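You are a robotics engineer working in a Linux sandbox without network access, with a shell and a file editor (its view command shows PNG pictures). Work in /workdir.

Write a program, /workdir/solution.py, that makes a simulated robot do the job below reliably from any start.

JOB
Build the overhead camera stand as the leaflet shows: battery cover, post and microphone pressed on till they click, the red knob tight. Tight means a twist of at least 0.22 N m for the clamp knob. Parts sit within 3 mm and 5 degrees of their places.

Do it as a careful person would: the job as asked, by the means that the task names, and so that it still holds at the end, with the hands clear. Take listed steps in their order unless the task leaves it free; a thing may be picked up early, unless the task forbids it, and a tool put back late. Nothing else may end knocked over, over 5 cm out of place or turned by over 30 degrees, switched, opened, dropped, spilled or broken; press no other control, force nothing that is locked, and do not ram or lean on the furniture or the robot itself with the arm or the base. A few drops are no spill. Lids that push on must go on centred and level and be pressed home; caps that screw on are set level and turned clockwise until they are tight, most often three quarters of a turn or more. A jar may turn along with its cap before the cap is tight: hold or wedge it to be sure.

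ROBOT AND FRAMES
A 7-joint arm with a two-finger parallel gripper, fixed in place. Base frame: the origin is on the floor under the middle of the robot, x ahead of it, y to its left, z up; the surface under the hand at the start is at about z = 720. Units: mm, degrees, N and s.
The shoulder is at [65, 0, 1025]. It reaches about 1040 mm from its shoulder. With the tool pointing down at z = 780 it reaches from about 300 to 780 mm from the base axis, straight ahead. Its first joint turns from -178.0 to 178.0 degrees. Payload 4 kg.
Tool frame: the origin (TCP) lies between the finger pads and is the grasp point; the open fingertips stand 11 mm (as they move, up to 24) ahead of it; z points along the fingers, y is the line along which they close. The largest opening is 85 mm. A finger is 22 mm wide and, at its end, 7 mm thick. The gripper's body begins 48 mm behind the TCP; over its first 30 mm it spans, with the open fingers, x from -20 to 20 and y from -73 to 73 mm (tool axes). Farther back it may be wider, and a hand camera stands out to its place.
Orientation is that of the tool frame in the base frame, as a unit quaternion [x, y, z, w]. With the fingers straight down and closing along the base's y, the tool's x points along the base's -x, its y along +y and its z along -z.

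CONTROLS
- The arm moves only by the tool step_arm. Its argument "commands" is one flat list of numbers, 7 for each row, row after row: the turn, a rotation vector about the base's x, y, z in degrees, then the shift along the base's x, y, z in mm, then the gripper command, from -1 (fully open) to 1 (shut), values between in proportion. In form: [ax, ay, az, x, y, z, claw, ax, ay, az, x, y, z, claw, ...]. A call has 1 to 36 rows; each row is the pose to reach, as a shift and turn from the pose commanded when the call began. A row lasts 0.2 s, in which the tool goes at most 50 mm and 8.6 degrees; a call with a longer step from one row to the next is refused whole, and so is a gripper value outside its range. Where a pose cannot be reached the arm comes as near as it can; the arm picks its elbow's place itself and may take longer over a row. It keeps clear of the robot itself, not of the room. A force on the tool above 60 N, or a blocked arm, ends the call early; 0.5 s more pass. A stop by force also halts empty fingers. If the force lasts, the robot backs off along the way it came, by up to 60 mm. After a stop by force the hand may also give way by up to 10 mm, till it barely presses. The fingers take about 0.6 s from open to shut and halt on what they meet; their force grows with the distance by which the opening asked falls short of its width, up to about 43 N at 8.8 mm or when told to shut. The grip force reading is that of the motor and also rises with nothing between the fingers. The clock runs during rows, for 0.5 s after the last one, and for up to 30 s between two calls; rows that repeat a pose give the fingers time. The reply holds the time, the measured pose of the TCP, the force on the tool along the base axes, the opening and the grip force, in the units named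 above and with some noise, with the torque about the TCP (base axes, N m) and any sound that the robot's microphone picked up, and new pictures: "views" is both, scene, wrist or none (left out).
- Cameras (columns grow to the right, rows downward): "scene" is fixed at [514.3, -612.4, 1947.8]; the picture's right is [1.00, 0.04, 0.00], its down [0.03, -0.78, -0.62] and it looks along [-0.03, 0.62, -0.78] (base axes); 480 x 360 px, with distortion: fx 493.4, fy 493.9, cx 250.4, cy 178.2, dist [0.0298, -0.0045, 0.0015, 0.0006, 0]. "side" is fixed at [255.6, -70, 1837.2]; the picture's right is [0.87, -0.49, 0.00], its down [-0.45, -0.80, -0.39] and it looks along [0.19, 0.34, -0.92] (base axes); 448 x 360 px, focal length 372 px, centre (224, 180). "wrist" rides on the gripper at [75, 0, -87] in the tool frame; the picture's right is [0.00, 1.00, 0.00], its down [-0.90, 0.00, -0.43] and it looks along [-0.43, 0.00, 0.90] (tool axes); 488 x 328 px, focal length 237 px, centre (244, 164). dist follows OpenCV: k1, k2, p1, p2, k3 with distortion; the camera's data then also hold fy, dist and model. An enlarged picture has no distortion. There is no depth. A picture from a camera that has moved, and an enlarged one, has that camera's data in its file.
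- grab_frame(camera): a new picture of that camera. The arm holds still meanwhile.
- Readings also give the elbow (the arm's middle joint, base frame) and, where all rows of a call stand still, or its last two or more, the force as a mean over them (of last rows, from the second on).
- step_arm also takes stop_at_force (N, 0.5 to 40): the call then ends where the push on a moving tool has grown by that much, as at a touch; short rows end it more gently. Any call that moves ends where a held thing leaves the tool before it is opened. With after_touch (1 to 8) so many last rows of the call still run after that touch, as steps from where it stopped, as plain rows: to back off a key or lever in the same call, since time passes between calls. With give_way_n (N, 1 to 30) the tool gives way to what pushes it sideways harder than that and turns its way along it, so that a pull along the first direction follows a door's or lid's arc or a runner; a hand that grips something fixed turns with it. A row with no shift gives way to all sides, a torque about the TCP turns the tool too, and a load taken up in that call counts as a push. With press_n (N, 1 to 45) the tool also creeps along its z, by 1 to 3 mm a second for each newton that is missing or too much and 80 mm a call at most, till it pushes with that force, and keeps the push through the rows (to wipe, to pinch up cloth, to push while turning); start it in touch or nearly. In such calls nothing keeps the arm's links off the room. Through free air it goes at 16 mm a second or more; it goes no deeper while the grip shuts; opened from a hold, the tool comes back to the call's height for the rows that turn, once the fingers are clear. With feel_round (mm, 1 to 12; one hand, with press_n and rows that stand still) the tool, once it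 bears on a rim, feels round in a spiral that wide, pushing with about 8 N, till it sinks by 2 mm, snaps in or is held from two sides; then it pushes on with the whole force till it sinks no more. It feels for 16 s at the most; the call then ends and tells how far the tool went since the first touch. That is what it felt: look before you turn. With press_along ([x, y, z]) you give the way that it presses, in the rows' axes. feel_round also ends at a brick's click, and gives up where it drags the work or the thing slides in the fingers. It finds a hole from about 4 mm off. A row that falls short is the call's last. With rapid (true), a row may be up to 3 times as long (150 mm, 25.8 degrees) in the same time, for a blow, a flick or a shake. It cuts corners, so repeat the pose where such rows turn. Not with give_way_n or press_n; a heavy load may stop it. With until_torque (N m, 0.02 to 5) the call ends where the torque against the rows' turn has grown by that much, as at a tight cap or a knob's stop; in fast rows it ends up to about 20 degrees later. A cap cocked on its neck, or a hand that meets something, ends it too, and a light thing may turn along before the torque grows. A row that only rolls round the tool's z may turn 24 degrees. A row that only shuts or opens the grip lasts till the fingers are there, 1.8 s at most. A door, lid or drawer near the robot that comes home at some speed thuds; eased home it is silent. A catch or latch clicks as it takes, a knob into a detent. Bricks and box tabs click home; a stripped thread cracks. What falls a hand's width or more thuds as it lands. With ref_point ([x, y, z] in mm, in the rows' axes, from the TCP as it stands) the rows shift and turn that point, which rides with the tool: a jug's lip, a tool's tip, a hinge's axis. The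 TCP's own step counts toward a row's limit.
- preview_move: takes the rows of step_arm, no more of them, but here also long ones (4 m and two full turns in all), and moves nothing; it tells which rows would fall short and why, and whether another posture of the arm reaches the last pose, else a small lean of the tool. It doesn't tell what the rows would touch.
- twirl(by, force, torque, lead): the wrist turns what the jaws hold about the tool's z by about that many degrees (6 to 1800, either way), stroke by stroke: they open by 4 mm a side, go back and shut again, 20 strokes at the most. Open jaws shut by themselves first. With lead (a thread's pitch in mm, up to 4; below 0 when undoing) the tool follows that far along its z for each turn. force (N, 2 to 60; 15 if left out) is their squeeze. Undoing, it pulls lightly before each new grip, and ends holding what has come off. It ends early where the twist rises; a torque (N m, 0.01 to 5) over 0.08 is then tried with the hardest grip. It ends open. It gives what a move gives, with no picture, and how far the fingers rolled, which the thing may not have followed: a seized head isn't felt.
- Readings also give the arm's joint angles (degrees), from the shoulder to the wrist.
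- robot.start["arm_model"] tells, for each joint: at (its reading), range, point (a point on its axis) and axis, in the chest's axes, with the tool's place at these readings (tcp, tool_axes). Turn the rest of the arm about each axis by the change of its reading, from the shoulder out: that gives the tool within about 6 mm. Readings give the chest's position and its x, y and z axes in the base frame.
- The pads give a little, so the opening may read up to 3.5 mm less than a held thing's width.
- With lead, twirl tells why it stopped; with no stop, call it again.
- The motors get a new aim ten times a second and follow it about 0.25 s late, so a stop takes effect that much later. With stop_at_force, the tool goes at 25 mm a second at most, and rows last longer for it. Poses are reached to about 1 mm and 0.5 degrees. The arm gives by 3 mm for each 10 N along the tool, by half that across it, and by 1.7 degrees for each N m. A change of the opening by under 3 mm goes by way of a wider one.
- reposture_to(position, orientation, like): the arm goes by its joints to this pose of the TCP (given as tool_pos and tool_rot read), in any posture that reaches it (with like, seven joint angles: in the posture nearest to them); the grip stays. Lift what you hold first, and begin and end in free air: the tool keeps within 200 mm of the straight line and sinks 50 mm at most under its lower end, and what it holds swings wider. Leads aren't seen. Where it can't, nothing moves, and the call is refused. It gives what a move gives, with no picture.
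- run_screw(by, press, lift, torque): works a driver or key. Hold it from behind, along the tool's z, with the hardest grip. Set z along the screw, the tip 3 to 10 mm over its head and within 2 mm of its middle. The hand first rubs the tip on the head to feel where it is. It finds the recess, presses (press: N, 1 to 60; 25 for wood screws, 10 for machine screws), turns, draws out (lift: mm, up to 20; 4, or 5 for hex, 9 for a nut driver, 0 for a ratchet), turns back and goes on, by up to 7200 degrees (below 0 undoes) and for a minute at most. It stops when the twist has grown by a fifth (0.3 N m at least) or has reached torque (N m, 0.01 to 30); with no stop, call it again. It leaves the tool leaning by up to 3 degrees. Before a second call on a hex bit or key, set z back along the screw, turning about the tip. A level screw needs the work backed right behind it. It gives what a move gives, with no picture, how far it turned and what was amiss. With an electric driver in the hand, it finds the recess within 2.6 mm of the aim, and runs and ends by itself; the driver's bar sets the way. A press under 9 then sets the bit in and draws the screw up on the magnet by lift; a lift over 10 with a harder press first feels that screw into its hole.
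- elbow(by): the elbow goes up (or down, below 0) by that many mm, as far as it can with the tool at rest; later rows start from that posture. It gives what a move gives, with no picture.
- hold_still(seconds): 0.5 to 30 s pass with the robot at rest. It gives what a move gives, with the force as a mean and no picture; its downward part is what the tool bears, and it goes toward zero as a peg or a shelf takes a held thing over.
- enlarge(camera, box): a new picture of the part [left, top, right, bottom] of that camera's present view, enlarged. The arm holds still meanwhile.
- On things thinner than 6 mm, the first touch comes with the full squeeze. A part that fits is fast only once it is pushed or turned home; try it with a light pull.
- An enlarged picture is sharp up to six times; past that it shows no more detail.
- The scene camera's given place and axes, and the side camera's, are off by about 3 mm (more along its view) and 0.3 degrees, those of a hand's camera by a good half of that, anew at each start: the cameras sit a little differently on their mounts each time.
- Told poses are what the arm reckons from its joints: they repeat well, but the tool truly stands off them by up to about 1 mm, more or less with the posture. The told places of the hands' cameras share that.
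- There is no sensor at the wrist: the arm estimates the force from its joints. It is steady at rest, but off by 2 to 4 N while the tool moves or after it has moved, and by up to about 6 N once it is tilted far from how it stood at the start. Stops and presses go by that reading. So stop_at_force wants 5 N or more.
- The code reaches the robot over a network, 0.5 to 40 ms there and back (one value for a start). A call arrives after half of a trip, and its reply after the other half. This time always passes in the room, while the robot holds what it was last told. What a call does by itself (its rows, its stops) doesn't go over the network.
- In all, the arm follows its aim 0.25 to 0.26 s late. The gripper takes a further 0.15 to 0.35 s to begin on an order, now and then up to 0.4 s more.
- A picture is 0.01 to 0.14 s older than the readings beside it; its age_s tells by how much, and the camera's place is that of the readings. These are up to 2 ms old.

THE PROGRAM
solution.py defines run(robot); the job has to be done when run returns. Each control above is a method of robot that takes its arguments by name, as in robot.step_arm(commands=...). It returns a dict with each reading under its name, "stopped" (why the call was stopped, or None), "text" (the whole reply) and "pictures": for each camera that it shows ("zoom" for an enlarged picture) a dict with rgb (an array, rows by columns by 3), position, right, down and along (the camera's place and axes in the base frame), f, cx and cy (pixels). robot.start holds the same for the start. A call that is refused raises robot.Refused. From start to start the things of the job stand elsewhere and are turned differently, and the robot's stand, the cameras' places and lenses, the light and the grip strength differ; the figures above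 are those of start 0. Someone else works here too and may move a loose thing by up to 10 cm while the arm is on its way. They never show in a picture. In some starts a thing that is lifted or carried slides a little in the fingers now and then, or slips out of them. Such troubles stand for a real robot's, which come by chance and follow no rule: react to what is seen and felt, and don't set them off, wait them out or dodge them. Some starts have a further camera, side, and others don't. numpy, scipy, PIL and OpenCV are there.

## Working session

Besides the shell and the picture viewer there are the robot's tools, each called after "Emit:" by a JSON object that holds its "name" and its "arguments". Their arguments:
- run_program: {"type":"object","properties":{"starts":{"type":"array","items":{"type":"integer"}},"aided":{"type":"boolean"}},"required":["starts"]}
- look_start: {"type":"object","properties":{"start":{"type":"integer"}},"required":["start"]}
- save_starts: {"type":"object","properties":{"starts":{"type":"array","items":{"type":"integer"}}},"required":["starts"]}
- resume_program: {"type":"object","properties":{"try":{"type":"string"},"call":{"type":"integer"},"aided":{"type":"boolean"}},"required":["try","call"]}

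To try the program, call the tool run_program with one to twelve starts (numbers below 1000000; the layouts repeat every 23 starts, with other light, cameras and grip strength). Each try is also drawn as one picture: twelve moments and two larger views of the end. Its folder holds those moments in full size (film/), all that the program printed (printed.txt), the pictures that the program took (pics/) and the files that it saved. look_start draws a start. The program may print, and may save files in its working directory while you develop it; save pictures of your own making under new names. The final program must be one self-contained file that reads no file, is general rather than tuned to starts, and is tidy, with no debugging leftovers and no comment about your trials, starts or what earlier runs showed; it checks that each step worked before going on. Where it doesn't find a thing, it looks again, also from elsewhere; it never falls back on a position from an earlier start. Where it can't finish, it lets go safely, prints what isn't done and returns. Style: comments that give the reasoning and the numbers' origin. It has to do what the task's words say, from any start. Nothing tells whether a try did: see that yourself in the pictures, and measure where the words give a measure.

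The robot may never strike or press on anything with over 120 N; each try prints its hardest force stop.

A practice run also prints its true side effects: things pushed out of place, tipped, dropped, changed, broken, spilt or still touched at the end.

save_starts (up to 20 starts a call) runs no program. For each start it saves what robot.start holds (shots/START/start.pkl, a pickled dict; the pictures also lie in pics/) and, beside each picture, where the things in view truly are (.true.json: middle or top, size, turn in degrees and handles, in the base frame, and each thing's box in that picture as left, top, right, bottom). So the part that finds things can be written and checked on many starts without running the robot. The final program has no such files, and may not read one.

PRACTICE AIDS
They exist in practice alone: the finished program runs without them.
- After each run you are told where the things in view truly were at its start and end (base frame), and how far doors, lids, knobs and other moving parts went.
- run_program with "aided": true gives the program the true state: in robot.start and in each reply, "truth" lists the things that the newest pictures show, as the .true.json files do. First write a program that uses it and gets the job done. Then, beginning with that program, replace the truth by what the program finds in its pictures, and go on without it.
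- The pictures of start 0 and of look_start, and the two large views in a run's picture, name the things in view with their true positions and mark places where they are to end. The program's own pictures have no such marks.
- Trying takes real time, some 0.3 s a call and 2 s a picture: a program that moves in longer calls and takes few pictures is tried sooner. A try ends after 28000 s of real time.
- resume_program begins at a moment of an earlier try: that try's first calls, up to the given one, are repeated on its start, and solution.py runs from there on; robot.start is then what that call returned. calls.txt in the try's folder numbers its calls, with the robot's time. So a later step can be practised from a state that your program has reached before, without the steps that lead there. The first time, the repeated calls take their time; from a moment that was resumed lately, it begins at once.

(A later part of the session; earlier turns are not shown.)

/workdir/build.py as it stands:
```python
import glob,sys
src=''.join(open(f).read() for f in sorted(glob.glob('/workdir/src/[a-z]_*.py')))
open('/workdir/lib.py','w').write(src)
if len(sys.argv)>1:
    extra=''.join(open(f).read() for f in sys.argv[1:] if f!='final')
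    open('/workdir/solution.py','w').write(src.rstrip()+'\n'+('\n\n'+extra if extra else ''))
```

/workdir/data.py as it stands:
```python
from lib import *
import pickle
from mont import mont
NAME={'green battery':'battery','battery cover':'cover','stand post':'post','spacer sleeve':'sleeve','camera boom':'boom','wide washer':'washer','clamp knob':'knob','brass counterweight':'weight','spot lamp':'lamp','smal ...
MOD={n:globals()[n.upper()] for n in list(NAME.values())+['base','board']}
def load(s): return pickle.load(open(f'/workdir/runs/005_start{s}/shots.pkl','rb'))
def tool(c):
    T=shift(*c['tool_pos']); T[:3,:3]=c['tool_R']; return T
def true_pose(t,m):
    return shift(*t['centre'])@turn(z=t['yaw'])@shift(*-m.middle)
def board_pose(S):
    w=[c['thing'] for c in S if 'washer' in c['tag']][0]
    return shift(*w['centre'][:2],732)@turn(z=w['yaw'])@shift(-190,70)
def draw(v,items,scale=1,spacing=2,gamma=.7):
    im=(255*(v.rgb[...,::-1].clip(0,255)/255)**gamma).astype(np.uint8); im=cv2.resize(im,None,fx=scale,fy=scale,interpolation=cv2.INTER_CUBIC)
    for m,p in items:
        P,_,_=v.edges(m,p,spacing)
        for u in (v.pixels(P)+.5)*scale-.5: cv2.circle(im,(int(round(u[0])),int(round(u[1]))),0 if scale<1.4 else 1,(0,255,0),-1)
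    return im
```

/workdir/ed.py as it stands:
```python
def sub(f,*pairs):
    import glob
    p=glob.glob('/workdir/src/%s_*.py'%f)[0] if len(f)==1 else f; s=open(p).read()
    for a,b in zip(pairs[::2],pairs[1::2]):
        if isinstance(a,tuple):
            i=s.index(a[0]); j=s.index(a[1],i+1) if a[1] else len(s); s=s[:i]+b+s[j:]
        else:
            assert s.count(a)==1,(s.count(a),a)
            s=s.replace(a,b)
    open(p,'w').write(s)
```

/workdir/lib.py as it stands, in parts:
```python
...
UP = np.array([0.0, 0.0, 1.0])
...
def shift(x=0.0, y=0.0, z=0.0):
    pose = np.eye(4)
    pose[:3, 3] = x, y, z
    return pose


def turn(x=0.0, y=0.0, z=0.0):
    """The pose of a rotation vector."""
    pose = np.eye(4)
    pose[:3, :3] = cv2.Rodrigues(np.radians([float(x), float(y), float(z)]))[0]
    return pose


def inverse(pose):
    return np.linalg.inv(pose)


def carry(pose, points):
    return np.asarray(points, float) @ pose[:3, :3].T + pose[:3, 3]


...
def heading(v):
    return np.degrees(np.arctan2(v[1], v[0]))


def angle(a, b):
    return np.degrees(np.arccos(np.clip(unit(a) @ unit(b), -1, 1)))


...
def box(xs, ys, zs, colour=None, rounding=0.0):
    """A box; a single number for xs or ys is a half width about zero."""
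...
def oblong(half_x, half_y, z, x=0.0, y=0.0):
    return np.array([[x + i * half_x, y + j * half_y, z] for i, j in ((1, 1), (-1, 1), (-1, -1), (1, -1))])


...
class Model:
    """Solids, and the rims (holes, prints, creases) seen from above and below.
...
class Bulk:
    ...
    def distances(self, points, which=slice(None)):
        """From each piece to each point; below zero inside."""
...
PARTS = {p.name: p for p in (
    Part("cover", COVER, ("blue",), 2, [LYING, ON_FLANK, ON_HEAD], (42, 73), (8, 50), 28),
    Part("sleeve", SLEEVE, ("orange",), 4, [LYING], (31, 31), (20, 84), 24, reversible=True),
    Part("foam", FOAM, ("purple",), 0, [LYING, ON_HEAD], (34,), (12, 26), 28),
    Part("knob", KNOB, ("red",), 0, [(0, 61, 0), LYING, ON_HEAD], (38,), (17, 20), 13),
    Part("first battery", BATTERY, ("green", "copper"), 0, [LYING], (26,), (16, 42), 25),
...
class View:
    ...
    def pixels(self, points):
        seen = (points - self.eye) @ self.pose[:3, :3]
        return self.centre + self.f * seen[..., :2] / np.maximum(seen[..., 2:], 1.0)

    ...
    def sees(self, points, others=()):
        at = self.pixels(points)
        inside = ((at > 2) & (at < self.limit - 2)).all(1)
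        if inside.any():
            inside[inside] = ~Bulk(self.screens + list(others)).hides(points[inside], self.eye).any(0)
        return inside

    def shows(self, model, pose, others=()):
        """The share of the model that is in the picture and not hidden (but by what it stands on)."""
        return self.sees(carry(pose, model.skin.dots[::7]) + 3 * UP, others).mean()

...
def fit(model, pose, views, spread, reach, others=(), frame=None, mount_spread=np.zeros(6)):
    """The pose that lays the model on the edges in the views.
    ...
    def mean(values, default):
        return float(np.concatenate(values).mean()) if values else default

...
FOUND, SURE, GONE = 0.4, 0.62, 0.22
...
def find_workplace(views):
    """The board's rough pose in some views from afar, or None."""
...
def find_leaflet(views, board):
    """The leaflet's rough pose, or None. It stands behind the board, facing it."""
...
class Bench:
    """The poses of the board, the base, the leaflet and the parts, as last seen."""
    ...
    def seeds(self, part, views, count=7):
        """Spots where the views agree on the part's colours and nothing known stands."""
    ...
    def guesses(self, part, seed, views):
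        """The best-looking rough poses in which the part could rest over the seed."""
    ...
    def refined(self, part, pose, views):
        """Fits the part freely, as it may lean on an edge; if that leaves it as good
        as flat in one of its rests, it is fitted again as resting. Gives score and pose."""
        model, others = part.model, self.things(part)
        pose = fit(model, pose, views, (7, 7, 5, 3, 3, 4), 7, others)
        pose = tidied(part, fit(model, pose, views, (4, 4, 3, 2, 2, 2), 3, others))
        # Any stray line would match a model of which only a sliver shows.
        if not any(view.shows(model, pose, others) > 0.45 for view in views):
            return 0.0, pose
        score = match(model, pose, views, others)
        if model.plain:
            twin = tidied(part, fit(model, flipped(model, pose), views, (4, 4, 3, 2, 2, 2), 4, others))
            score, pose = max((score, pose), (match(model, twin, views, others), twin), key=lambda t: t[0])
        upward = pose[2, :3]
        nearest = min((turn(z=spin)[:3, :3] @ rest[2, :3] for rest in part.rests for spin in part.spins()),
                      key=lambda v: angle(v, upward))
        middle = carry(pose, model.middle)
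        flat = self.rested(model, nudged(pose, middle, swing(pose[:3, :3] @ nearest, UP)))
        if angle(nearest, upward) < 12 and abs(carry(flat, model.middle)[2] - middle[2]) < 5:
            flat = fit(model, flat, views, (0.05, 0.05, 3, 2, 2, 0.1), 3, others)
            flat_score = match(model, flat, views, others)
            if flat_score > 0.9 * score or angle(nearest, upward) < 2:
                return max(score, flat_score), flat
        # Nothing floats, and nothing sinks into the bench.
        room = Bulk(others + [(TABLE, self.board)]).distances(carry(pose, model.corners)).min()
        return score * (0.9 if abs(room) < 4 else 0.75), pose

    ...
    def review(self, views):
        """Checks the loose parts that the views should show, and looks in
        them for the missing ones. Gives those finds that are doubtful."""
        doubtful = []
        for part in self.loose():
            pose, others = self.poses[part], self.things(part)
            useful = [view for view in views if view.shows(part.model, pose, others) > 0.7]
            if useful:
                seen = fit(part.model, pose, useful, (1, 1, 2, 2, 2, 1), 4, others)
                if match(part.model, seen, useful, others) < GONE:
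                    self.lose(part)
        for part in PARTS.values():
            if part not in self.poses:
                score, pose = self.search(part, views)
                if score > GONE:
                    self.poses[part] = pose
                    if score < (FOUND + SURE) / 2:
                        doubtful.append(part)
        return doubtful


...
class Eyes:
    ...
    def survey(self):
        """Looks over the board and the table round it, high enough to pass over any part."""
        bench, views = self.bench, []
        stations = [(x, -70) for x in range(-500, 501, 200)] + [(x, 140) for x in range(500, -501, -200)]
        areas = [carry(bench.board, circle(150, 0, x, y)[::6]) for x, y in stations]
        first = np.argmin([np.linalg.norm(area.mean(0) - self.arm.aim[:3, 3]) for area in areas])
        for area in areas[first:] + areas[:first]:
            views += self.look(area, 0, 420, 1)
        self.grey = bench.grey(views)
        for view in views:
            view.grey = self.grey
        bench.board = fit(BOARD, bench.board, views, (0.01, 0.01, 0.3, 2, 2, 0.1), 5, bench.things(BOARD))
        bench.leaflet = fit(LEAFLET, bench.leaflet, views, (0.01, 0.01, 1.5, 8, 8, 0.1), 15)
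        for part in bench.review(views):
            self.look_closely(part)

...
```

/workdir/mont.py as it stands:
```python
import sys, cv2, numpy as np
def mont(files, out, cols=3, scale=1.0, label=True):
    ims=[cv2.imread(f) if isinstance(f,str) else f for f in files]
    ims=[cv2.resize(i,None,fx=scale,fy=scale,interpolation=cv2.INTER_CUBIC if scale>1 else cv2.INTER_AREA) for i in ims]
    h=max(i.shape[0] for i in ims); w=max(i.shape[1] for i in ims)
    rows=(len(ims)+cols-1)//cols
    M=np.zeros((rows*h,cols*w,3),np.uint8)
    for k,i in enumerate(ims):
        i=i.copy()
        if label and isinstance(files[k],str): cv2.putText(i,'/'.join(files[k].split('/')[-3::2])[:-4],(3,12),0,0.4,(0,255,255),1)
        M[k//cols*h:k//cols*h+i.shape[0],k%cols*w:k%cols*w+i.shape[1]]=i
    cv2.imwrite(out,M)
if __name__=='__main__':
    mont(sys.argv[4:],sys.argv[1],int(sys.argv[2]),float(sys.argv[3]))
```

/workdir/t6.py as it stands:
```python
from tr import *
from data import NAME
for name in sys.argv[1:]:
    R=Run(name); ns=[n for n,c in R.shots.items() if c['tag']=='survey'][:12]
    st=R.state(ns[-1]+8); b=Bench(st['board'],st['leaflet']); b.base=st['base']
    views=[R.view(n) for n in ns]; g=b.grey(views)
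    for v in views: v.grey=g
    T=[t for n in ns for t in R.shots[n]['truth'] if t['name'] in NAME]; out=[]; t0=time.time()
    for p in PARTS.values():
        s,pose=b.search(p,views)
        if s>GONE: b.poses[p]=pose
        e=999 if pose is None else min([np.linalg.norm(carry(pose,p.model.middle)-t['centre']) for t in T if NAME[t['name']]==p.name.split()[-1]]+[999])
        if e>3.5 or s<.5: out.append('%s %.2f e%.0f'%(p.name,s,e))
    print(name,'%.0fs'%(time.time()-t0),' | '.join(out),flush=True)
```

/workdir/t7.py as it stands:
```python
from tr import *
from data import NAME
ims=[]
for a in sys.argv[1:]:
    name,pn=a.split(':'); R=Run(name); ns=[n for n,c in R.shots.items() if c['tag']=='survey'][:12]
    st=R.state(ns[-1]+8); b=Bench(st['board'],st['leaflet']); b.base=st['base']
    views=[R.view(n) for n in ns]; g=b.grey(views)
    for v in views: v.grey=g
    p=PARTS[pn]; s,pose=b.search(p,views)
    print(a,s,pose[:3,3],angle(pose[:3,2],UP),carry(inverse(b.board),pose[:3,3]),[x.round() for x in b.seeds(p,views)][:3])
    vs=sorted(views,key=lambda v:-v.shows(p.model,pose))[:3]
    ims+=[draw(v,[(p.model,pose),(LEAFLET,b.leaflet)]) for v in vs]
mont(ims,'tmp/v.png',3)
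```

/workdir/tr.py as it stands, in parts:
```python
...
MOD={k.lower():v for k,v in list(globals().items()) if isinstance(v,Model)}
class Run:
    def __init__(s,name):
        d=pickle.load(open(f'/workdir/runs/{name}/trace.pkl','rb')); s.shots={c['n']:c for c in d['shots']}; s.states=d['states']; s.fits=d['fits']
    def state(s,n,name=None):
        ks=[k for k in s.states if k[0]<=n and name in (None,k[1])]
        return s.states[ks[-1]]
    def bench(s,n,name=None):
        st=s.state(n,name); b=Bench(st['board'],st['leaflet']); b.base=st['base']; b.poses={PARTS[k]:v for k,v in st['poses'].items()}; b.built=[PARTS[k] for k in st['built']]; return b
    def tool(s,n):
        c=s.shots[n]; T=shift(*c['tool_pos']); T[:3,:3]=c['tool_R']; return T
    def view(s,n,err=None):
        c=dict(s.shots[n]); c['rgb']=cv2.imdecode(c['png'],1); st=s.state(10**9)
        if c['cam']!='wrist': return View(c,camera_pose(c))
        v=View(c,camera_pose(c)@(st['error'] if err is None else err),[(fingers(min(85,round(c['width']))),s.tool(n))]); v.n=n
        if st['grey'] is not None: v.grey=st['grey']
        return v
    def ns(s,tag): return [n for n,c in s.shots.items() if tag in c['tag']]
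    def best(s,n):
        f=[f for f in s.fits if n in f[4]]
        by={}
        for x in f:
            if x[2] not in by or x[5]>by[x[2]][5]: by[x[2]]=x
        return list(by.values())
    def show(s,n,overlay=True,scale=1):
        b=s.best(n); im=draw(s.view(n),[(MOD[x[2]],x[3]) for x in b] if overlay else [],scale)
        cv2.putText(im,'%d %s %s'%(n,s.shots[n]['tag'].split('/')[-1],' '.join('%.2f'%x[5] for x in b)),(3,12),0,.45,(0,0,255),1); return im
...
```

View /workdir/tmp/v.png

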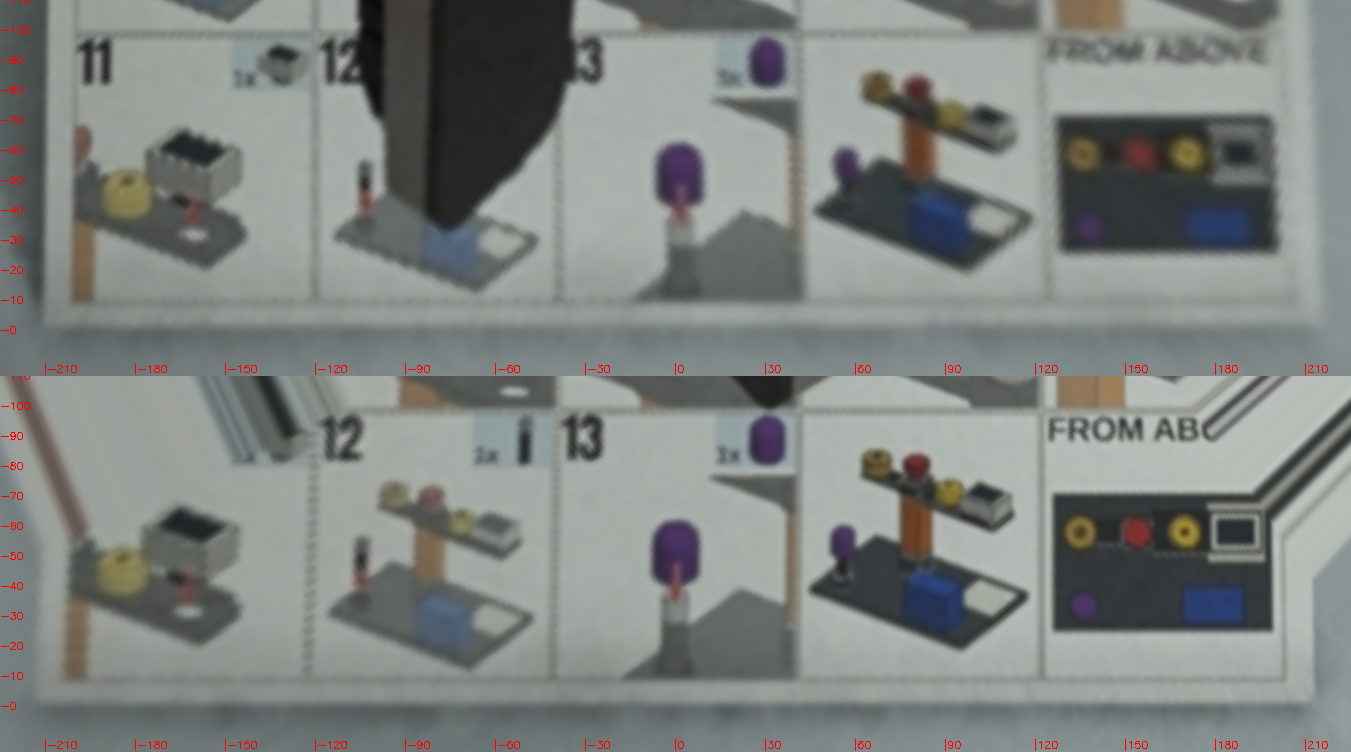

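```bash
cd /workdir && python3 - <<'E'
from ed import sub
sub('b',('# An A3 sheet on a prop','BASE_ON_BOARD'),'''# An A3 sheet with five by three framed pictures, leaning back by 27 degrees from its lower edge.
LEAFLET = Model([box(210, (0, 297), (-4, 0), "busy")], coarsest=15,
                above=[oblong(x, y, 0, y=142.5) for x, y in ((41, 133.5), (122, 133.5), (203, 133.5), (203, 44.5))])
LEAFLET_LEAN = turn(x=63)
''')
E
python3 build.py; cat > tmp/q.py <<'E'
from tr import *
ims=[]
for nm,c in (('018_start1',(688,522,-47)),('018_start7',(660,562,-61)),('018_start3',(637,559,-37)),('018_start4',(676,477,-48)),('019_start27',(676,477,-48)),('019_start10',(671,498,-48))):
    R=Run(nm); L=inverse(shift(*c[:2],853)@turn(z=c[2]))
    far=[R.view(n) for n in R.ns('find_bench')]; board=find_workplace(far); l=find_leaflet(far,board)
    vs=[R.view(n) for n,c_ in R.shots.items() if c_['tag']=='survey'][:12]
    l2=fit(LEAFLET,l,vs,(0.01, 0.01, 1.5, 8, 8, 0.1), 15)
    print(nm,carry(L,l[:3,3]),carry(L,l2[:3,3]),round(heading(l2[:3,0])-c[2],1))
    if nm in ('018_start1','018_start7','019_start10'):
        v=far[0]; F=l2@inverse(LEAFLET_LEAN); u=v.pixels(carry(F,(200,100,40))).astype(int)
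        im=draw(v,[(LEAFLET,l2),(Model([box(150,(0,190),(0,2))]),F)],3,8); ims.append(cv2.getRectSubPix(im,(488,400),(float(u[0]*3),float(u[1]*3))))
for c in ('scene','side'): ims.append(cv2.resize(cv2.imread('shots/12/pics/000_%s.png'%c),(488,400)))
mont(ims,'tmp/v.png',3)
E
OMP_NUM_THREADS=1 python3 -c "exec(open('tmp/q.py').read())"; python3 -c "
import json
for t in (lambda d:d if isinstance(d,list) else d.get('things',d))(json.load(open('shots/12/pics/000_scene.true.json'))):
    if 'post' in str(t) or 'leaf' in str(t): print(t)"
```

```text
018_start1 [  -2.83  -78.14 -132.96] [  -0.6   -92.52 -132.95] 0.0
018_start7 [   4.49  -82.66 -133.09] [  -0.23  -94.18 -133.  ] -0.3
018_start3 [   8.07  -85.6  -133.03] [   2.8   -92.25 -133.04] 0.0
018_start4 [  -6.41  -97.31 -133.08] [  -2.49  -95.38 -133.05] -0.2
019_start27 [  -0.26  -91.12 -133.03] [   0.22  -93.93 -133.01] -0.3
019_start10 [  -1.4   -86.27 -133.02] [  -1.33  -94.29 -133.01] -0.4
{'name': 'stand post', 'centre': [550.0, 561.0, 733.0], 'size': [32.0, 32.0, 163.0], 'yaw': -138.0, 'tilt': 93, 'foot_top_z': [713.0, 754.0], 'box': [285, 136, 307, 147]}
```

View /workdir/tmp/v.png

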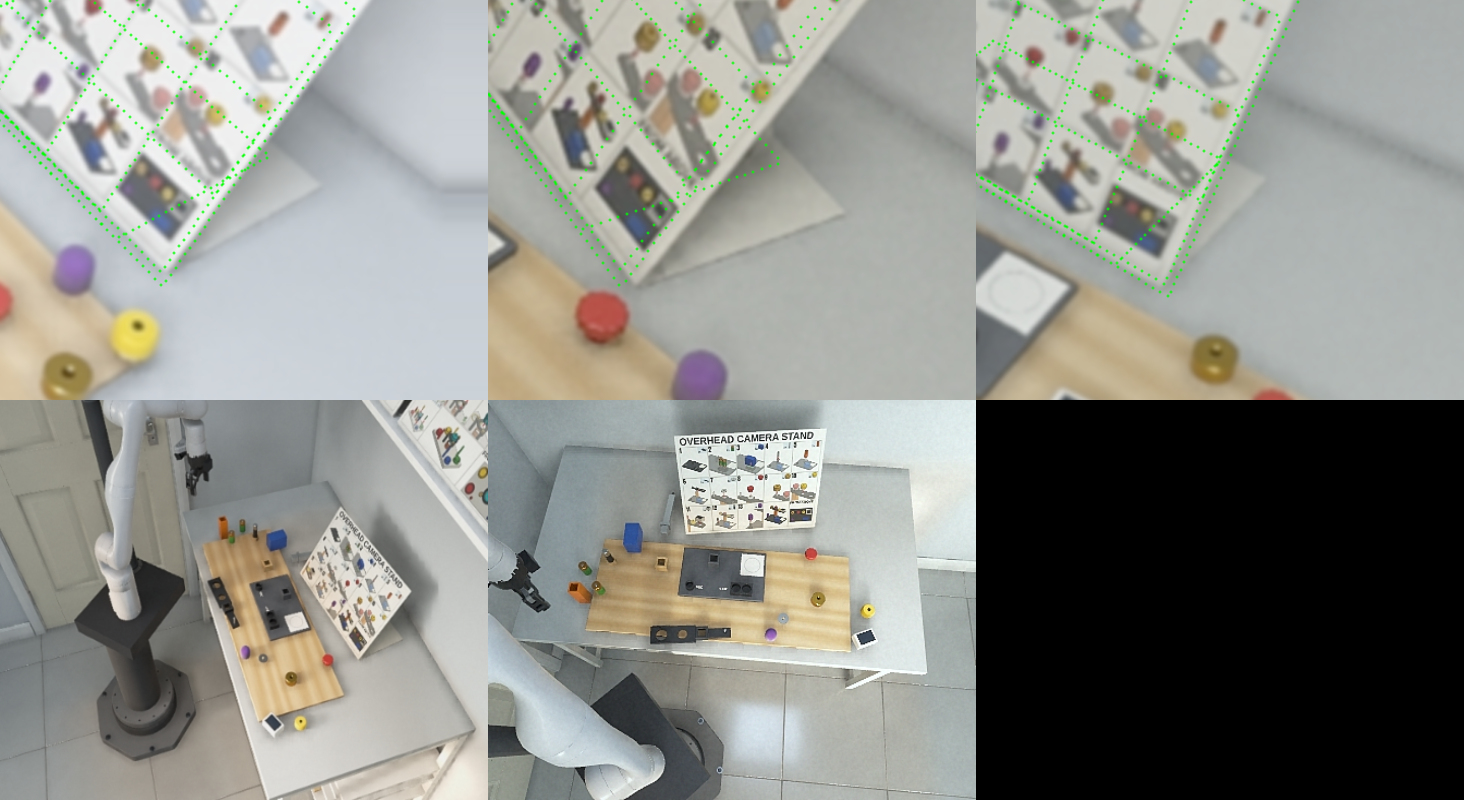

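```bash
cd /workdir && python3 - <<'E'
from ed import sub
sub('b','LEAFLET_LEAN = turn(x=63)\n','LEAFLET_LEAN = turn(x=63)\nLEAFLET_FOOT = Model([box(210, (0, 193), (0, 2))], coarsest=10)\n')
sub('d','(LEAFLET, self.leaflet)]','(LEAFLET, self.leaflet),\n                 (LEAFLET_FOOT, self.leaflet @ inverse(LEAFLET_LEAN))]')
E
sed -i "s/b=Bench(st\['board'\],st\['leaflet'\])/b=Bench(st['board'],LF(st['leaflet']))/" t6.py t7.py tr.py; sed -i "s/^class Run:/def LF(l): return l if l[2,2]<.6 else l@turn(x=90)\nclass Run:/" tr.py
python3 build.py dev/trace.py dev/x1.py; export OMP_NUM_THREADS=1; (python3 t6.py 019_start{1,10,11,27} 016_start3 018_start0 & python3 t6.py 018_start{1,2,3,4,7}; wait)
```

```text
018_start1 31s foam 0.67 e15 | second battery 0.48 e1
019_start1 33s foam 0.68 e14 | second battery 0.48 e0
019_start10 30s 
018_start2 37s 
018_start3 24s foam 0.78 e12
019_start11 41s foam 0.47 e1 | knob 0.68 e6 | weight 0.50 e1
018_start4 22s lamp 0.45 e2 | washer 0.80 e4
019_start27 22s foam 0.68 e14 | lamp 0.47 e0
018_start7 25s second battery 0.47 e2 | weight 0.28 e1
016_start3 41s foam 0.66 e10
018_start0 48s first battery 0.71 e4 | washer 0.78 e5
```

```bash
cd /workdir && cat > tmp/q.py <<'E'
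from tr import *
for name,pn in (('018_start1','foam'),('018_start3','foam'),('019_start27','foam'),('019_start11','knob')):
    R=Run(name); ns=[n for n,c in R.shots.items() if c['tag']=='survey'][:12]
    st=R.state(ns[-1]+8); b=Bench(st['board'],LF(st['leaflet'])); b.base=st['base']
    views=[R.view(n) for n in ns]; p=PARTS[pn]
    t=[t for n in ns for t in R.shots[n]['truth'] if pn in t['name']][0]; print(name,carry(inverse(b.board),t['centre']))
    seed=next(b.seeds(p,views)); ring = seed + oblong(15, 15, 10)
    useful = [v for v in views if v.sees(ring).mean() > 0.7]
    print(len(useful),[round(v.shows(p.model,shift(*t['centre'])@shift(z=-20)),2) for v in views if v.sees(ring).any()])
    for g in b.guesses(p,seed,useful[:3]):
        s,q=b.refined(p,g,useful); print('  ',carry(g,p.model.middle)-t['centre'],round(angle(g[:3,2],UP)),'->%.2f'%s,carry(q,p.model.middle)-t['centre'],round(angle(q[:3,2],UP)))
E
OMP_NUM_THREADS=1 python3 -c "exec(open('tmp/q.py').read())"
```

```text
018_start1 [299.19 141.15  20.55]
1 [np.float64(0.63), np.float64(1.0), np.float64(0.54)]
   [  6.65   0.04 -12.52] 0 ->0.67 [  5.81  -0.13 -13.31] 2
   [ 0.65  0.04 -0.52] 0 ->0.58 [ 0.33  0.92 -0.53] 0
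   [  3.65   0.04 -12.52] 180 ->0.56 [  7.21  -0.49 -16.67] 3
   [ 0.65  0.04 -0.52] 180 ->0.58 [ 0.29  1.01 -0.53] 0
   [-2.39  2.87 -3.52] 90 ->0.25 [ 0.96  2.12 -6.89] 100
   [  1.65   4.16 -15.52] 90 ->0.29 [  3.01   1.55 -11.82] 94
018_start3 [ 282.93 -132.05   19.92]
1 [np.float64(1.0)]
   [-0.8   1.04  0.13] 0 ->0.62 [ 0.78 -1.26 -6.76] 5
   [-0.8   1.04  0.13] 0 ->0.62 [ 0.78 -1.26 -6.76] 5
   [-0.8   4.04  0.13] 180 ->0.78 [  1.3   -2.51 -11.33] 1
   [-0.8   4.04  0.13] 180 ->0.78 [  1.3   -2.51 -11.33] 1
   [-0.29  0.49 -2.87] 90 ->0.29 [-0.5   0.65 -9.14] 93
   [-0.29  0.49 -2.87] 90 ->0.29 [-0.5   0.65 -9.14] 93
019_start27 [265.23 149.09  20.44]
1 [np.float64(0.4), np.float64(0.11), np.float64(1.0)]
   [ 2.09 -1.14 -0.39] 0 ->0.57 [ 2.11 -1.22 -5.89] 1
   [  5.09  -4.14 -12.39] 0 ->0.57 [ 3.26 -1.81 -9.79] 1
   [-0.91 -1.14 -0.39] 180 ->0.57 [ 2.85 -1.62 -8.53] 1
   [  2.09  -1.14 -12.39] 180 ->0.68 [  4.22  -2.24 -12.88] 2
   [  4.67  -2.17 -15.39] 90 ->0.32 [  3.42  -0.91 -15.96] 86
   [-2.56  2.77 -3.39] 90 ->0.29 [-1.08  0.96 -3.39] 90
019_start11 [ 342.27 -120.33   13.01]
1 [np.float64(1.0), np.float64(0.28)]
   [ 3.73 -4.21  2.93] 61 ->0.68 [ 3.32 -3.47  2.92] 61
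   [ 1.57 -0.53  0.  ] 0 ->0.52 [ 1.67 -2.87 -6.45] 6
   [ 3.04 -3.6   5.3 ] 90 ->0.67 [ 3.38 -3.43  2.92] 61
   [ 4.57 -6.53  0.  ] 180 ->0.44 [ 3.88 -4.7   0.  ] 180
   [1.14 2.69 5.3 ] 90 ->0.34 [0.04 1.68 5.31] 90
   [ 0.17 -0.53  2.93] 61 ->0.43 [-0.35 -0.49  2.13] 36
```

```bash
cd /workdir && python3 - <<'E'
from ed import sub
sub('d','.distances(carry(pose, model.corners)).min()\n        return score * (0.9 if abs(room) < 4 else 0.75), pose','.distances(carry(pose, model.skin.dots)).min()\n        return score * (0.9 if abs(room) < 3.5 else 0.65), pose',
'if score < (FOUND + SURE) / 2:','if score < (FOUND + SURE) / 2 or sum(view.shows(part.model, pose) > 0.8 for view in views) < 2:')
sub('g','range(-500, 501, 200)','range(-490, 491, 140)','range(500, -501, -200)','range(490, -491, -140)')
E
sed -i "s/=='survey'\]\[:12\]/=='survey'][:16]/" t6.py t7.py; python3 build.py dev/trace.py dev/x1.py; cat > tmp/q.py <<'E'
from tr import *
R=Run('019_start27'); ns=R.ns('survey'); b=R.bench(100); b.poses={}
print([p.name for p in b.review([R.view(n) for n in ns])]); print([p.name for p in b.review([R.view(n) for n in ns])])
E
OMP_NUM_THREADS=1 python3 -c "exec(open('tmp/q.py').read())"
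```

```text
['cover', 'sleeve', 'foam', 'boom', 'lamp', 'weight']
[]
```

Emit:
{"name": "run_program", "arguments": {"starts": [10,12,1,27], "aided": true}}

```text
start 10: the program ran to its end; ended at 714 s after 464 calls; force stops 0; side effects: none; picture: runs/020_start10/film.png
truly, at the start (base frame, mm): green battery middle [349.0, 315.0, 757.0], turned 47.0 degrees; green battery middle [421.0, 521.0, 757.0], turned -172.0 degrees; spacer sleeve middle [160.0, 586.0, 766.0], turned 94.0 degrees; camera boom middle [354.0, 188.0, 751.0], turned -35.0 degrees; wide washer middle [558.0, 91.0, 741.0], turned -45.0 degrees; brass counterweight middle [755.0, 177.0, 743.0], turned 35.0 degrees; spot lamp middle [810.0, 19.0, 736.0], turned 20.0 degrees; small camera middle [618.0, 110.0, 754.0], turned -41.0 degrees; foam windscreen middle [721.0, -73.0, 740.0], turned 89.0 degrees; battery cover middle [247.0, 648.0, 748.0], turned -153.0 degrees; stand post middle [306.0, 446.0, 813.0], turned -23.0 degrees; clamp knob middle [786.0, 113.0, 745.0], turned 62.0 degrees; pencil microphone middle [275.0, 572.0, 769.0], turned -45.0 degrees; camera stand base middle [512.0, 314.0, 752.0], turned -45.0 degrees; camera parts board middle [473.0, 275.0, 740.0], turned -45.0 degrees; camera stand leaflet middle [671.0, 498.0, 853.0], turned -48.0 degrees
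truly, at the end (base frame, mm): green battery middle [349.0, 315.0, 757.0], turned 47.0 degrees; green battery middle [421.0, 521.0, 757.0], turned -172.0 degrees; spacer sleeve middle [515.0, 361.0, 826.0], turned 46.0 degrees; camera boom middle [538.0, 337.0, 891.0], turned -45.0 degrees; wide washer middle [516.0, 361.0, 895.0], turned -54.0 degrees; brass counterweight middle [755.0, 177.0, 743.0], turned 35.0 degrees; spot lamp middle [810.0, 19.0, 736.0], turned 20.0 degrees; small camera middle [618.0, 111.0, 754.0], turned -41.0 degrees; foam windscreen middle [275.0, 416.0, 752.0], turned -121.0 degrees; battery cover middle [247.0, 648.0, 748.0], turned -153.0 degrees; stand post middle [515.0, 360.0, 826.0], turned -43.0 degrees; clamp knob middle [515.0, 360.0, 910.0], turned -143.0 degrees; pencil microphone middle [409.0, 346.0, 782.0], turned -33.0 degrees; camera parts board middle [473.0, 275.0, 740.0], turned -45.0 degrees; camera stand base middle [512.0, 314.0, 752.0], turned -45.0 degrees; camera stand leaflet middle [671.0, 498.0, 853.0], turned -48.0 degrees

start 12: the program ran to its end; ended at 115 s after 74 calls; force stops 0; side effects: none; picture: runs/020_start12/film.png
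truly, at the start (base frame, mm): green battery middle [234.0, 565.0, 745.0], turned -125.0 degrees; green battery middle [230.0, 478.0, 757.0], turned 144.0 degrees; spacer sleeve middle [180.0, 496.0, 766.0], turned -131.0 degrees; camera boom middle [357.0, 197.0, 751.0], turned 142.0 degrees; wide washer middle [593.0, 56.0, 741.0], turned -45.0 degrees; brass counterweight middle [711.0, 31.0, 743.0], turned 35.0 degrees; spot lamp middle [800.0, -89.0, 736.0], turned -95.0 degrees; small camera middle [728.0, -139.0, 742.0], turned -20.0 degrees; foam windscreen middle [530.0, 43.0, 752.0], turned 153.0 degrees; battery cover middle [405.0, 545.0, 760.0], turned 49.0 degrees; stand post middle [550.0, 561.0, 733.0], turned -138.0 degrees; clamp knob middle [795.0, 149.0, 745.0], turned 165.0 degrees; pencil microphone middle [310.0, 537.0, 769.0], turned -45.0 degrees; door lever middle [-271.0, 609.0, 1021.0], turned to -0.0 degrees (shut 0.0, open 40.0)
truly, at the end (base frame, mm): green battery middle [234.0, 565.0, 745.0], turned -125.0 degrees; green battery middle [230.0, 478.0, 757.0], turned 144.0 degrees; spacer sleeve middle [180.0, 496.0, 766.0], turned -131.0 degrees; camera boom middle [357.0, 197.0, 751.0], turned 142.0 degrees; wide washer middle [593.0, 56.0, 741.0], turned -45.0 degrees; brass counterweight middle [711.0, 31.0, 743.0], turned 35.0 degrees; spot lamp middle [800.0, -89.0, 736.0], turned -95.0 degrees; small camera middle [728.0, -139.0, 742.0], turned -20.0 degrees; foam windscreen middle [530.0, 43.0, 752.0], turned 153.0 degrees; battery cover middle [405.0, 545.0, 760.0], turned 49.0 degrees; stand post middle [550.0, 561.0, 733.0], turned -138.0 degrees; clamp knob middle [795.0, 149.0, 745.0], turned 165.0 degrees; pencil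 microphone middle [310.0, 537.0, 769.0], turned -45.0 degrees; camera stand base middle [547.0, 279.0, 752.0], turned -45.0 degrees; camera stand leaflet middle [774.0, 419.0, 853.0], turned -37.0 degrees; camera parts board middle [508.0, 240.0, 740.0], turned -45.0 degrees
truly, parts that move: door lever turns from 0 (shut) to 40 (open) degrees: -0 at the start, -0 to -0 on the way, -0 at the end
there is no room to grip it
there is no room to grip it
there is no room to grip it
Traceback (most recent call last):
  File "solution.py", line 1756, in run
    try: _run(TAP)
         ~~~~^^^^^
  File "solution.py", line 1788, in _run
    for n in ('post','sleeve','boom','washer'): attempt(lambda:b.do(S[n]))
                                                ~~~~~~~^^^^^^^^^^^^^^^^^^^
  File "solution.py", line 1787, in attempt
    raise RuntimeError
RuntimeError

start 1: the program ran to its end; ended at 718 s after 479 calls; force stops 0; side effects: none; picture: runs/020_start1/film.png
truly, at the start (base frame, mm): green battery middle [135.0, 745.0, 733.0], turned -132.0 degrees; green battery middle [216.0, 284.0, 745.0], turned -168.0 degrees; spacer sleeve middle [129.0, 452.0, 778.0], turned 149.0 degrees; camera boom middle [287.0, 355.0, 751.0], turned 131.0 degrees; wide washer middle [452.0, 197.0, 741.0], turned -45.0 degrees; brass counterweight middle [679.0, 162.0, 743.0], turned -46.0 degrees; spot lamp middle [732.0, 212.0, 748.0], turned 54.0 degrees; small camera middle [518.0, 66.0, 754.0], turned 6.0 degrees; foam windscreen middle [679.0, 270.0, 752.0], turned -105.0 degrees; battery cover middle [177.0, 549.0, 760.0], turned 156.0 degrees; stand post middle [100.0, 605.0, 813.0], turned -168.0 degrees; clamp knob middle [611.0, 222.0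, 745.0], turned 115.0 degrees; pencil microphone middle [169.0, 678.0, 769.0], turned -45.0 degrees
truly, at the end (base frame, mm): green battery middle [135.0, 745.0, 733.0], turned -132.0 degrees; green battery middle [216.0, 284.0, 745.0], turned -168.0 degrees; spacer sleeve middle [409.0, 467.0, 826.0], turned 137.0 degrees; camera boom middle [433.0, 444.0, 891.0], turned -44.0 degrees; wide washer middle [410.0, 468.0, 895.0], turned -56.0 degrees; brass counterweight middle [680.0, 162.0, 743.0], turned -46.0 degrees; spot lamp middle [732.0, 212.0, 748.0], turned 54.0 degrees; small camera middle [518.0, 66.0, 754.0], turned 6.0 degrees; foam windscreen middle [168.0, 433.0, 801.0], turned -75.0 degrees; battery cover middle [177.0, 550.0, 760.0], turned 156.0 degrees; stand post middle [410.0, 467.0, 826.0], turned 138.0 degrees; clamp knob middle [410.0, 467.0, 910.0], turned -109.0 degrees; pencil microphone middle [167.0, 433.0, 769.0], turned -65.0 degrees
truly, parts that move: door lever turns from 0 (shut) to 40 (open) degrees: -0 at the start, -0 to -0 on the way, -0 at the end
it is nowhere to be seen
it is nowhere to be seen
it is nowhere to be seen
Traceback (most recent call last):
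  File "solution.py", line 1756, in run
    try: _run(TAP)
         ~~~~^^^^^
  File "solution.py", line 1813, in _run
    attempt(trial)
    ~~~~~~~^^^^^^^
  File "solution.py", line 1787, in attempt
    raise RuntimeError
RuntimeError

start 27: the program ran to its end; ended at 403 s after 293 calls; force stops 0; side effects: stand knob on the floor; picture: runs/020_start27/film.png
truly, at the start (base frame, mm): green battery middle [136.0, 491.0, 745.0], turned -40.0 degrees; green battery middle [421.0, 432.0, 757.0], turned 124.0 degrees; spacer sleeve middle [355.0, 349.0, 778.0], turned -149.0 degrees; camera boom middle [431.0, 128.0, 751.0], turned 129.0 degrees; wide washer middle [558.0, 21.0, 741.0], turned -45.0 degrees; brass counterweight middle [624.0, -105.0, 743.0], turned 68.0 degrees; spot lamp middle [627.0, 33.0, 748.0], turned 56.0 degrees; small camera middle [738.0, -10.0, 754.0], turned -36.0 degrees; foam windscreen middle [766.0, 122.0, 752.0], turned 22.0 degrees; battery cover middle [322.0, 448.0, 760.0], turned 154.0 degrees; stand post middle [275.0, 240.0, 813.0], turned -58.0 degrees; clamp knob middle [786.0, -78.0, 733.0], turned -82.0 degrees; pencil microphone middle [275.0, 501.0, 769.0], turned -45.0 degrees
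truly, at the end (base frame, mm): green battery middle [136.0, 491.0, 745.0], turned -40.0 degrees; green battery middle [421.0, 432.0, 757.0], turned 124.0 degrees; spacer sleeve middle [516.0, 289.0, 826.0], turned -135.0 degrees; camera boom middle [539.0, 265.0, 890.0], turned -45.0 degrees; wide washer middle [516.0, 289.0, 897.0], turned 1.0 degrees; brass counterweight middle [624.0, -105.0, 743.0], turned 67.0 degrees; spot lamp middle [627.0, 33.0, 748.0], turned 56.0 degrees; small camera middle [738.0, -10.0, 754.0], turned -36.0 degrees; foam windscreen middle [766.0, 122.0, 752.0], turned 22.0 degrees; battery cover middle [322.0, 448.0, 760.0], turned 154.0 degrees; stand post middle [515.0, 289.0, 826.0], turned -45.0 degrees; clamp knob middle [775.0, -711.0, 13.0], turned 168.0 degrees; pencil microphone middle [275.0, 501.0, 769.0], turned -45.0 degrees; camera parts board middle [473.0, 204.0, 740.0], turned -45.0 degrees; camera stand base middle [512.0, 243.0, 752.0], turned -45.0 degrees
it is nowhere to be seen
it is nowhere to be seen
it is nowhere to be seen
Traceback (most recent call last):
  File "solution.py", line 1756, in run
    try: _run(TAP)
         ~~~~^^^^^
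  File "solution.py", line 1795, in _run
    attempt(lambda:b.do(S['knob'])); arm.grip=g
    ~~~~~~~^^^^^^^^^^^^^^^^^^^^^^^^
  File "solution.py", line 1787, in attempt
    raise RuntimeError
RuntimeError
```

```bash
cd /workdir; for d in runs/020_*; do echo $d; grep "^##" $d/log.txt | sed "s/'//g; s/, /,/g; s/\.0,/,/g" | awk '/stroke/{printf "%s%s%s ",$3,$4,$5; next} {print}' | sed 's/(boom,/b/g; s/)(washer,/ w/g; s/)(post,/ p/g; s/,0)/;/g'| cut -c1-330; done
```

```text
runs/020_start1
## before boom yaw 0.09 (base now 0.03) pitch -5.0 m 0.65 []
b-45,5 w-30,5 p135; b-45,5 w-30,5 p135; b-45,5 w-30,5 p135; b-45,5 w-30,5 p135; b-45,5 w-30,5 p135; b-46,3 w-57,3 p135; b-46,2 w-57,2 p135; b-47,1 w-58,1 p135; b-48,0 w-60,0 p135; ## tight boom yaw -2.76 (base now -0.03) pitch 0.1 m 0.70 []
## push 6.0/6.0:0.0 7.5/7.1:0.4 9.0/8.7:0.2 10.5/9.6:0.6 12.0/12.2:-0.5 13.5/13.3:-0.4 15.0/14.0:0.2 16.5/16.0:0.2 16.5/16.1:-0.3 [pop,snap,pop,snap]
## pushed boom yaw 0.57 (base now -0.22) pitch 0.3 m 0.67 [pop,snap,pop,snap]
## torque 0.51
## retight boom yaw 0.89 (base now -0.17) pitch 0.1 m 0.69 [pop,snap,pop,snap]
## foam 29 (29.4,1.7) False left 40.3 [-0.4,0.1,0.1] 31.4 4.1 [pop]
runs/020_start10
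## before boom yaw 0.12 (base now 0.05) pitch -4.8 m 0.73 []
b-45,5 w-13,5 p-45; b-45,5 w-13,5 p-45; b-45,5 w-13,5 p-45; b-45,5 w-13,5 p-45; b-45,5 w-13,5 p-45; b-45,3 w-53,3 p-45; b-45,2 w-54,2 p-45; b-46,1 w-54,1 p-45; b-47,0 w-56,0 p-45; ## tight boom yaw -1.66 (base now -0.05) pitch 0.2 m 0.72 []
## push 6.0/5.1:-0.3 7.5/6.8:0.2 9.0/8.4:-0.2 10.5/9.9:-0.2 12.0/11.3:-1.4 13.5/13.0:-3.1 13.9/13.0:-2.0 [pop]
## pushed boom yaw -0.22 (base now -0.08) pitch -0.0 m 0.76 [pop]
## torque 0.43
## retight boom yaw -0.00 (base now -0.05) pitch 0.2 m 0.72 [pop,snap]
## foam 29 (27.6,2.4) False left 44.4 [1.3,2.4,-1.8] 27.6 2.0 []
## foam 27 (27.2,1.7) True left 2.0 [-2.3,2.9,5.4] 27.2 2.5 []
## foam 25 (24,5.6) False left 44.6 [-1.2,3,-1.5] 24.0 5.3 []
## foam 21 (22.8,7.3) False left 43.6 [1,1.7,-0.5] 22.8 6.9 []
runs/020_start12
runs/020_start27
## before boom yaw 0.14 (base now -0.23) pitch -4.7 m 0.74 []
```

```bash
cd /workdir && cat > dev/c.sh <<'E'
#!/bin/bash
# compact filter
sed 's/ j \[[^]]*\]//; s/, /,/g; s/  */ /g; s/\[ /[/g; s/ cpu [0-9]*//; s/= None//; s/out of reach,approached as far as the arm can/OOR/; s/stopped in row/STOP/; s/the force on the tool changed.*/force/; s/ step / /' | cut -c1-${1:-140}
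E
chmod +x dev/c.sh; awk '/> do knob/{c++} c==1' runs/020_start27/log.txt | tail -n +8 | head -22 | dev/c.sh; for s in 1 10; do echo == $s; grep -B2 -A0 "heard" runs/020_start$s/log.txt | tail -n +4 | dev/c.sh | head -24; done; grep -c pop runs/018_start*/log.txt
```

```text
 < look_closely knob = True 
 < fitting_grip knob  
 < righting knob = grip(pitch 10 tcp [-2. 0. 26.] open 62 lift [0. 0. 35.]) 0 
 > pick knob grip(pitch 10 tcp [-2. 0. 26.] open 62 lift [0. 0. 35.]) @ 161
 . 162 21 t 262.0 [776.1,-70.2,808.9] F [-0.1,-0.2,-0.4] Mz 0.08 w 62.1 0.1 
 match knob 0.70 ERR [0.1 -0.1 -0.3] tilt 0.0/0 yaw -24.0/-82.0
 . 164 7 9.0 t 264.0 [780.4,-73.6,776.7] F [0.5,0.7,0.5] Mz 0.08 w 62.1 0.1 
 . 165 8 9.0 t 266.3 [784.9,-76.5,746.2] F [0.9,0.0,0.1] Mz 0.08 w 62.1 0.1 
 . 166 2 t 267.6 [784.8,-76.5,746.0] F [1.0,0.3,0.6] Mz 0.02 w 36.5 39.6 
 . 167 5 t 269.1 [785.2,-77.0,782.1] F [0.3,-0.5,0.1] Mz 0.08 w 36.5 39.6 
 < pick knob  
 > set_down 0 @ 167
 match knob 0.67 ERR [-0.1 -0.6 -0.3] tilt 0.1/0 yaw -24.0/-83.0
 match knob 0.69 ERR [-1.1 -0.3 -1.9] tilt 1.2/0 yaw -24.0/-83.0
 < look_at_held  held [-2.3 0.3 26.4] [10.1 -0.1]
 . 169 6 t 270.9 [641.3,-104.5,788.8] F [0.6,0.6,-1.2] Mz 0.07 w 36.5 40.3 
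 match knob 0.67 ERR [-0. -0.8 -0.7] tilt 0.1/0 yaw -44.9/-104.0
 match knob 0.66 ERR [-0.1 -0.7 -0.9] tilt 0.1/0 yaw -44.9/-104.0
 < look_at_held  held [-2.3 0.6 26.5] [10. -0.1]
 . 171 2 t 272.0 [641.8,-104.6,789.0] F [0.6,0.4,-1.1] Mz 0.01 w 36.5 40.1 
 . 172 3 t 273.1 [643.1,-104.8,780.0] F [-6.0,3.1,20.5] Mz 0.03 w 36.5 39.8 
 . 173 11 6.0 t 274.4 [643.6,-105.3,779.4] F [1.0,1.0,1.0] Mz 0.0 w 36.8 39.6 STOP 4: force
== 1
--
 . 281 1 t 463.0 [500.8,381.5,890.5] F [0.0,-0.3,0.4] Mz -0.08 w 70.4 0.2 
 . 282 1 t 463.7 [501.4,382.2,890.4] F [0.2,-1.1,0.3] Mz -0.02 w 70.7 0.9 
 . 283 1 t 464.4 [503.2,384.1,890.0] F [1.2,-0.6,0.7] Mz -0.02 w 70.4 0.1 {'heard': 'pop'}
 . 284 1 t 465.1 [504.2,384.7,890.1] F [1.1,-0.6,-0.1] Mz -0.03 w 70.4 0.6 
 . 285 1 t 465.8 [504.7,385.1,889.9] F [0.2,-0.5,0.3] Mz -0.01 w 70.7 0.3 {'heard': 'snap'}
 . 286 1 t 466.5 [506.0,386.6,890.1] F [0.8,-1.1,0.3] Mz 0.03 w 70.4 0.1 {'heard': 'pop'}
 . 287 1 t 467.2 [506.1,386.7,890.0] F [0.9,-0.6,0.4] Mz 0.05 w 70.4 0.2 {'heard': 'snap'}
--
 < lower mic = True 
 > press @ 322
 . 323 4 t 522.7 [303.3,453.3,811.6] F [-1.4,-1.2,8.9] Mz -0.05 w 17.6 23.0 {'heard': 'snap'}
--
 . 348 16 6.0 t 562.7 [304.1,454.6,848.9] F [-1.6,-0.4,0.3] Mz -0.06 w 29.4 1.5 STOP 11: force
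 . 349 14 12.0 t 566.0 [303.7,454.3,833.0] F [-1.3,-0.3,6.7] Mz -0.04 w 31.7 5.3 
 . 350 4 t 567.3 [304.1,453.3,868.8] F [-0.4,0.1,0.1] Mz -0.11 w 31.4 4.1 {'heard': 'pop'}
== 10
--
 . 303 1 t 502.4 [607.0,275.5,890.4] F [-0.6,0.9,0.4] Mz -0.01 w 70.0 0.2 
 . 304 1 t 503.1 [608.1,276.5,890.5] F [-1.2,1.6,0.1] Mz -0.07 w 70.0 0.1 
 . 305 1 t 503.9 [609.2,277.4,890.3] F [0.2,1.8,-0.3] Mz 0.02 w 70.0 0.0 {'heard': 'pop'}
--
 . 314 21 t 517.9 [514.5,360.2,967.9] F [-0.3,2.1,0.1] Mz 0.0 w 54.8 0.0 
 . 315 8 t 520.2 [514.7,359.8,933.7] F [0.5,2.1,0.5] Mz -0.02 w 54.8 0.1 
 . 316 2 t 521.5 [514.9,359.7,933.6] F [0.1,3.0,1.6] Mz -0.12 w 38.0 41.5 {'heard': 'snap'}
--
 < lower mic = True 
 > press @ 342
 . 343 4 t 559.5 [409.4,347.1,811.9] F [-1.1,0.0,7.4] Mz 0.01 w 18.0 42.2 {'heard': 'snap'}
runs/018_start0/log.txt:0
runs/018_start1/log.txt:0
runs/018_start2/log.txt:0
runs/018_start3/log.txt:0
runs/018_start4/log.txt:0
runs/018_start7/log.txt:0
```

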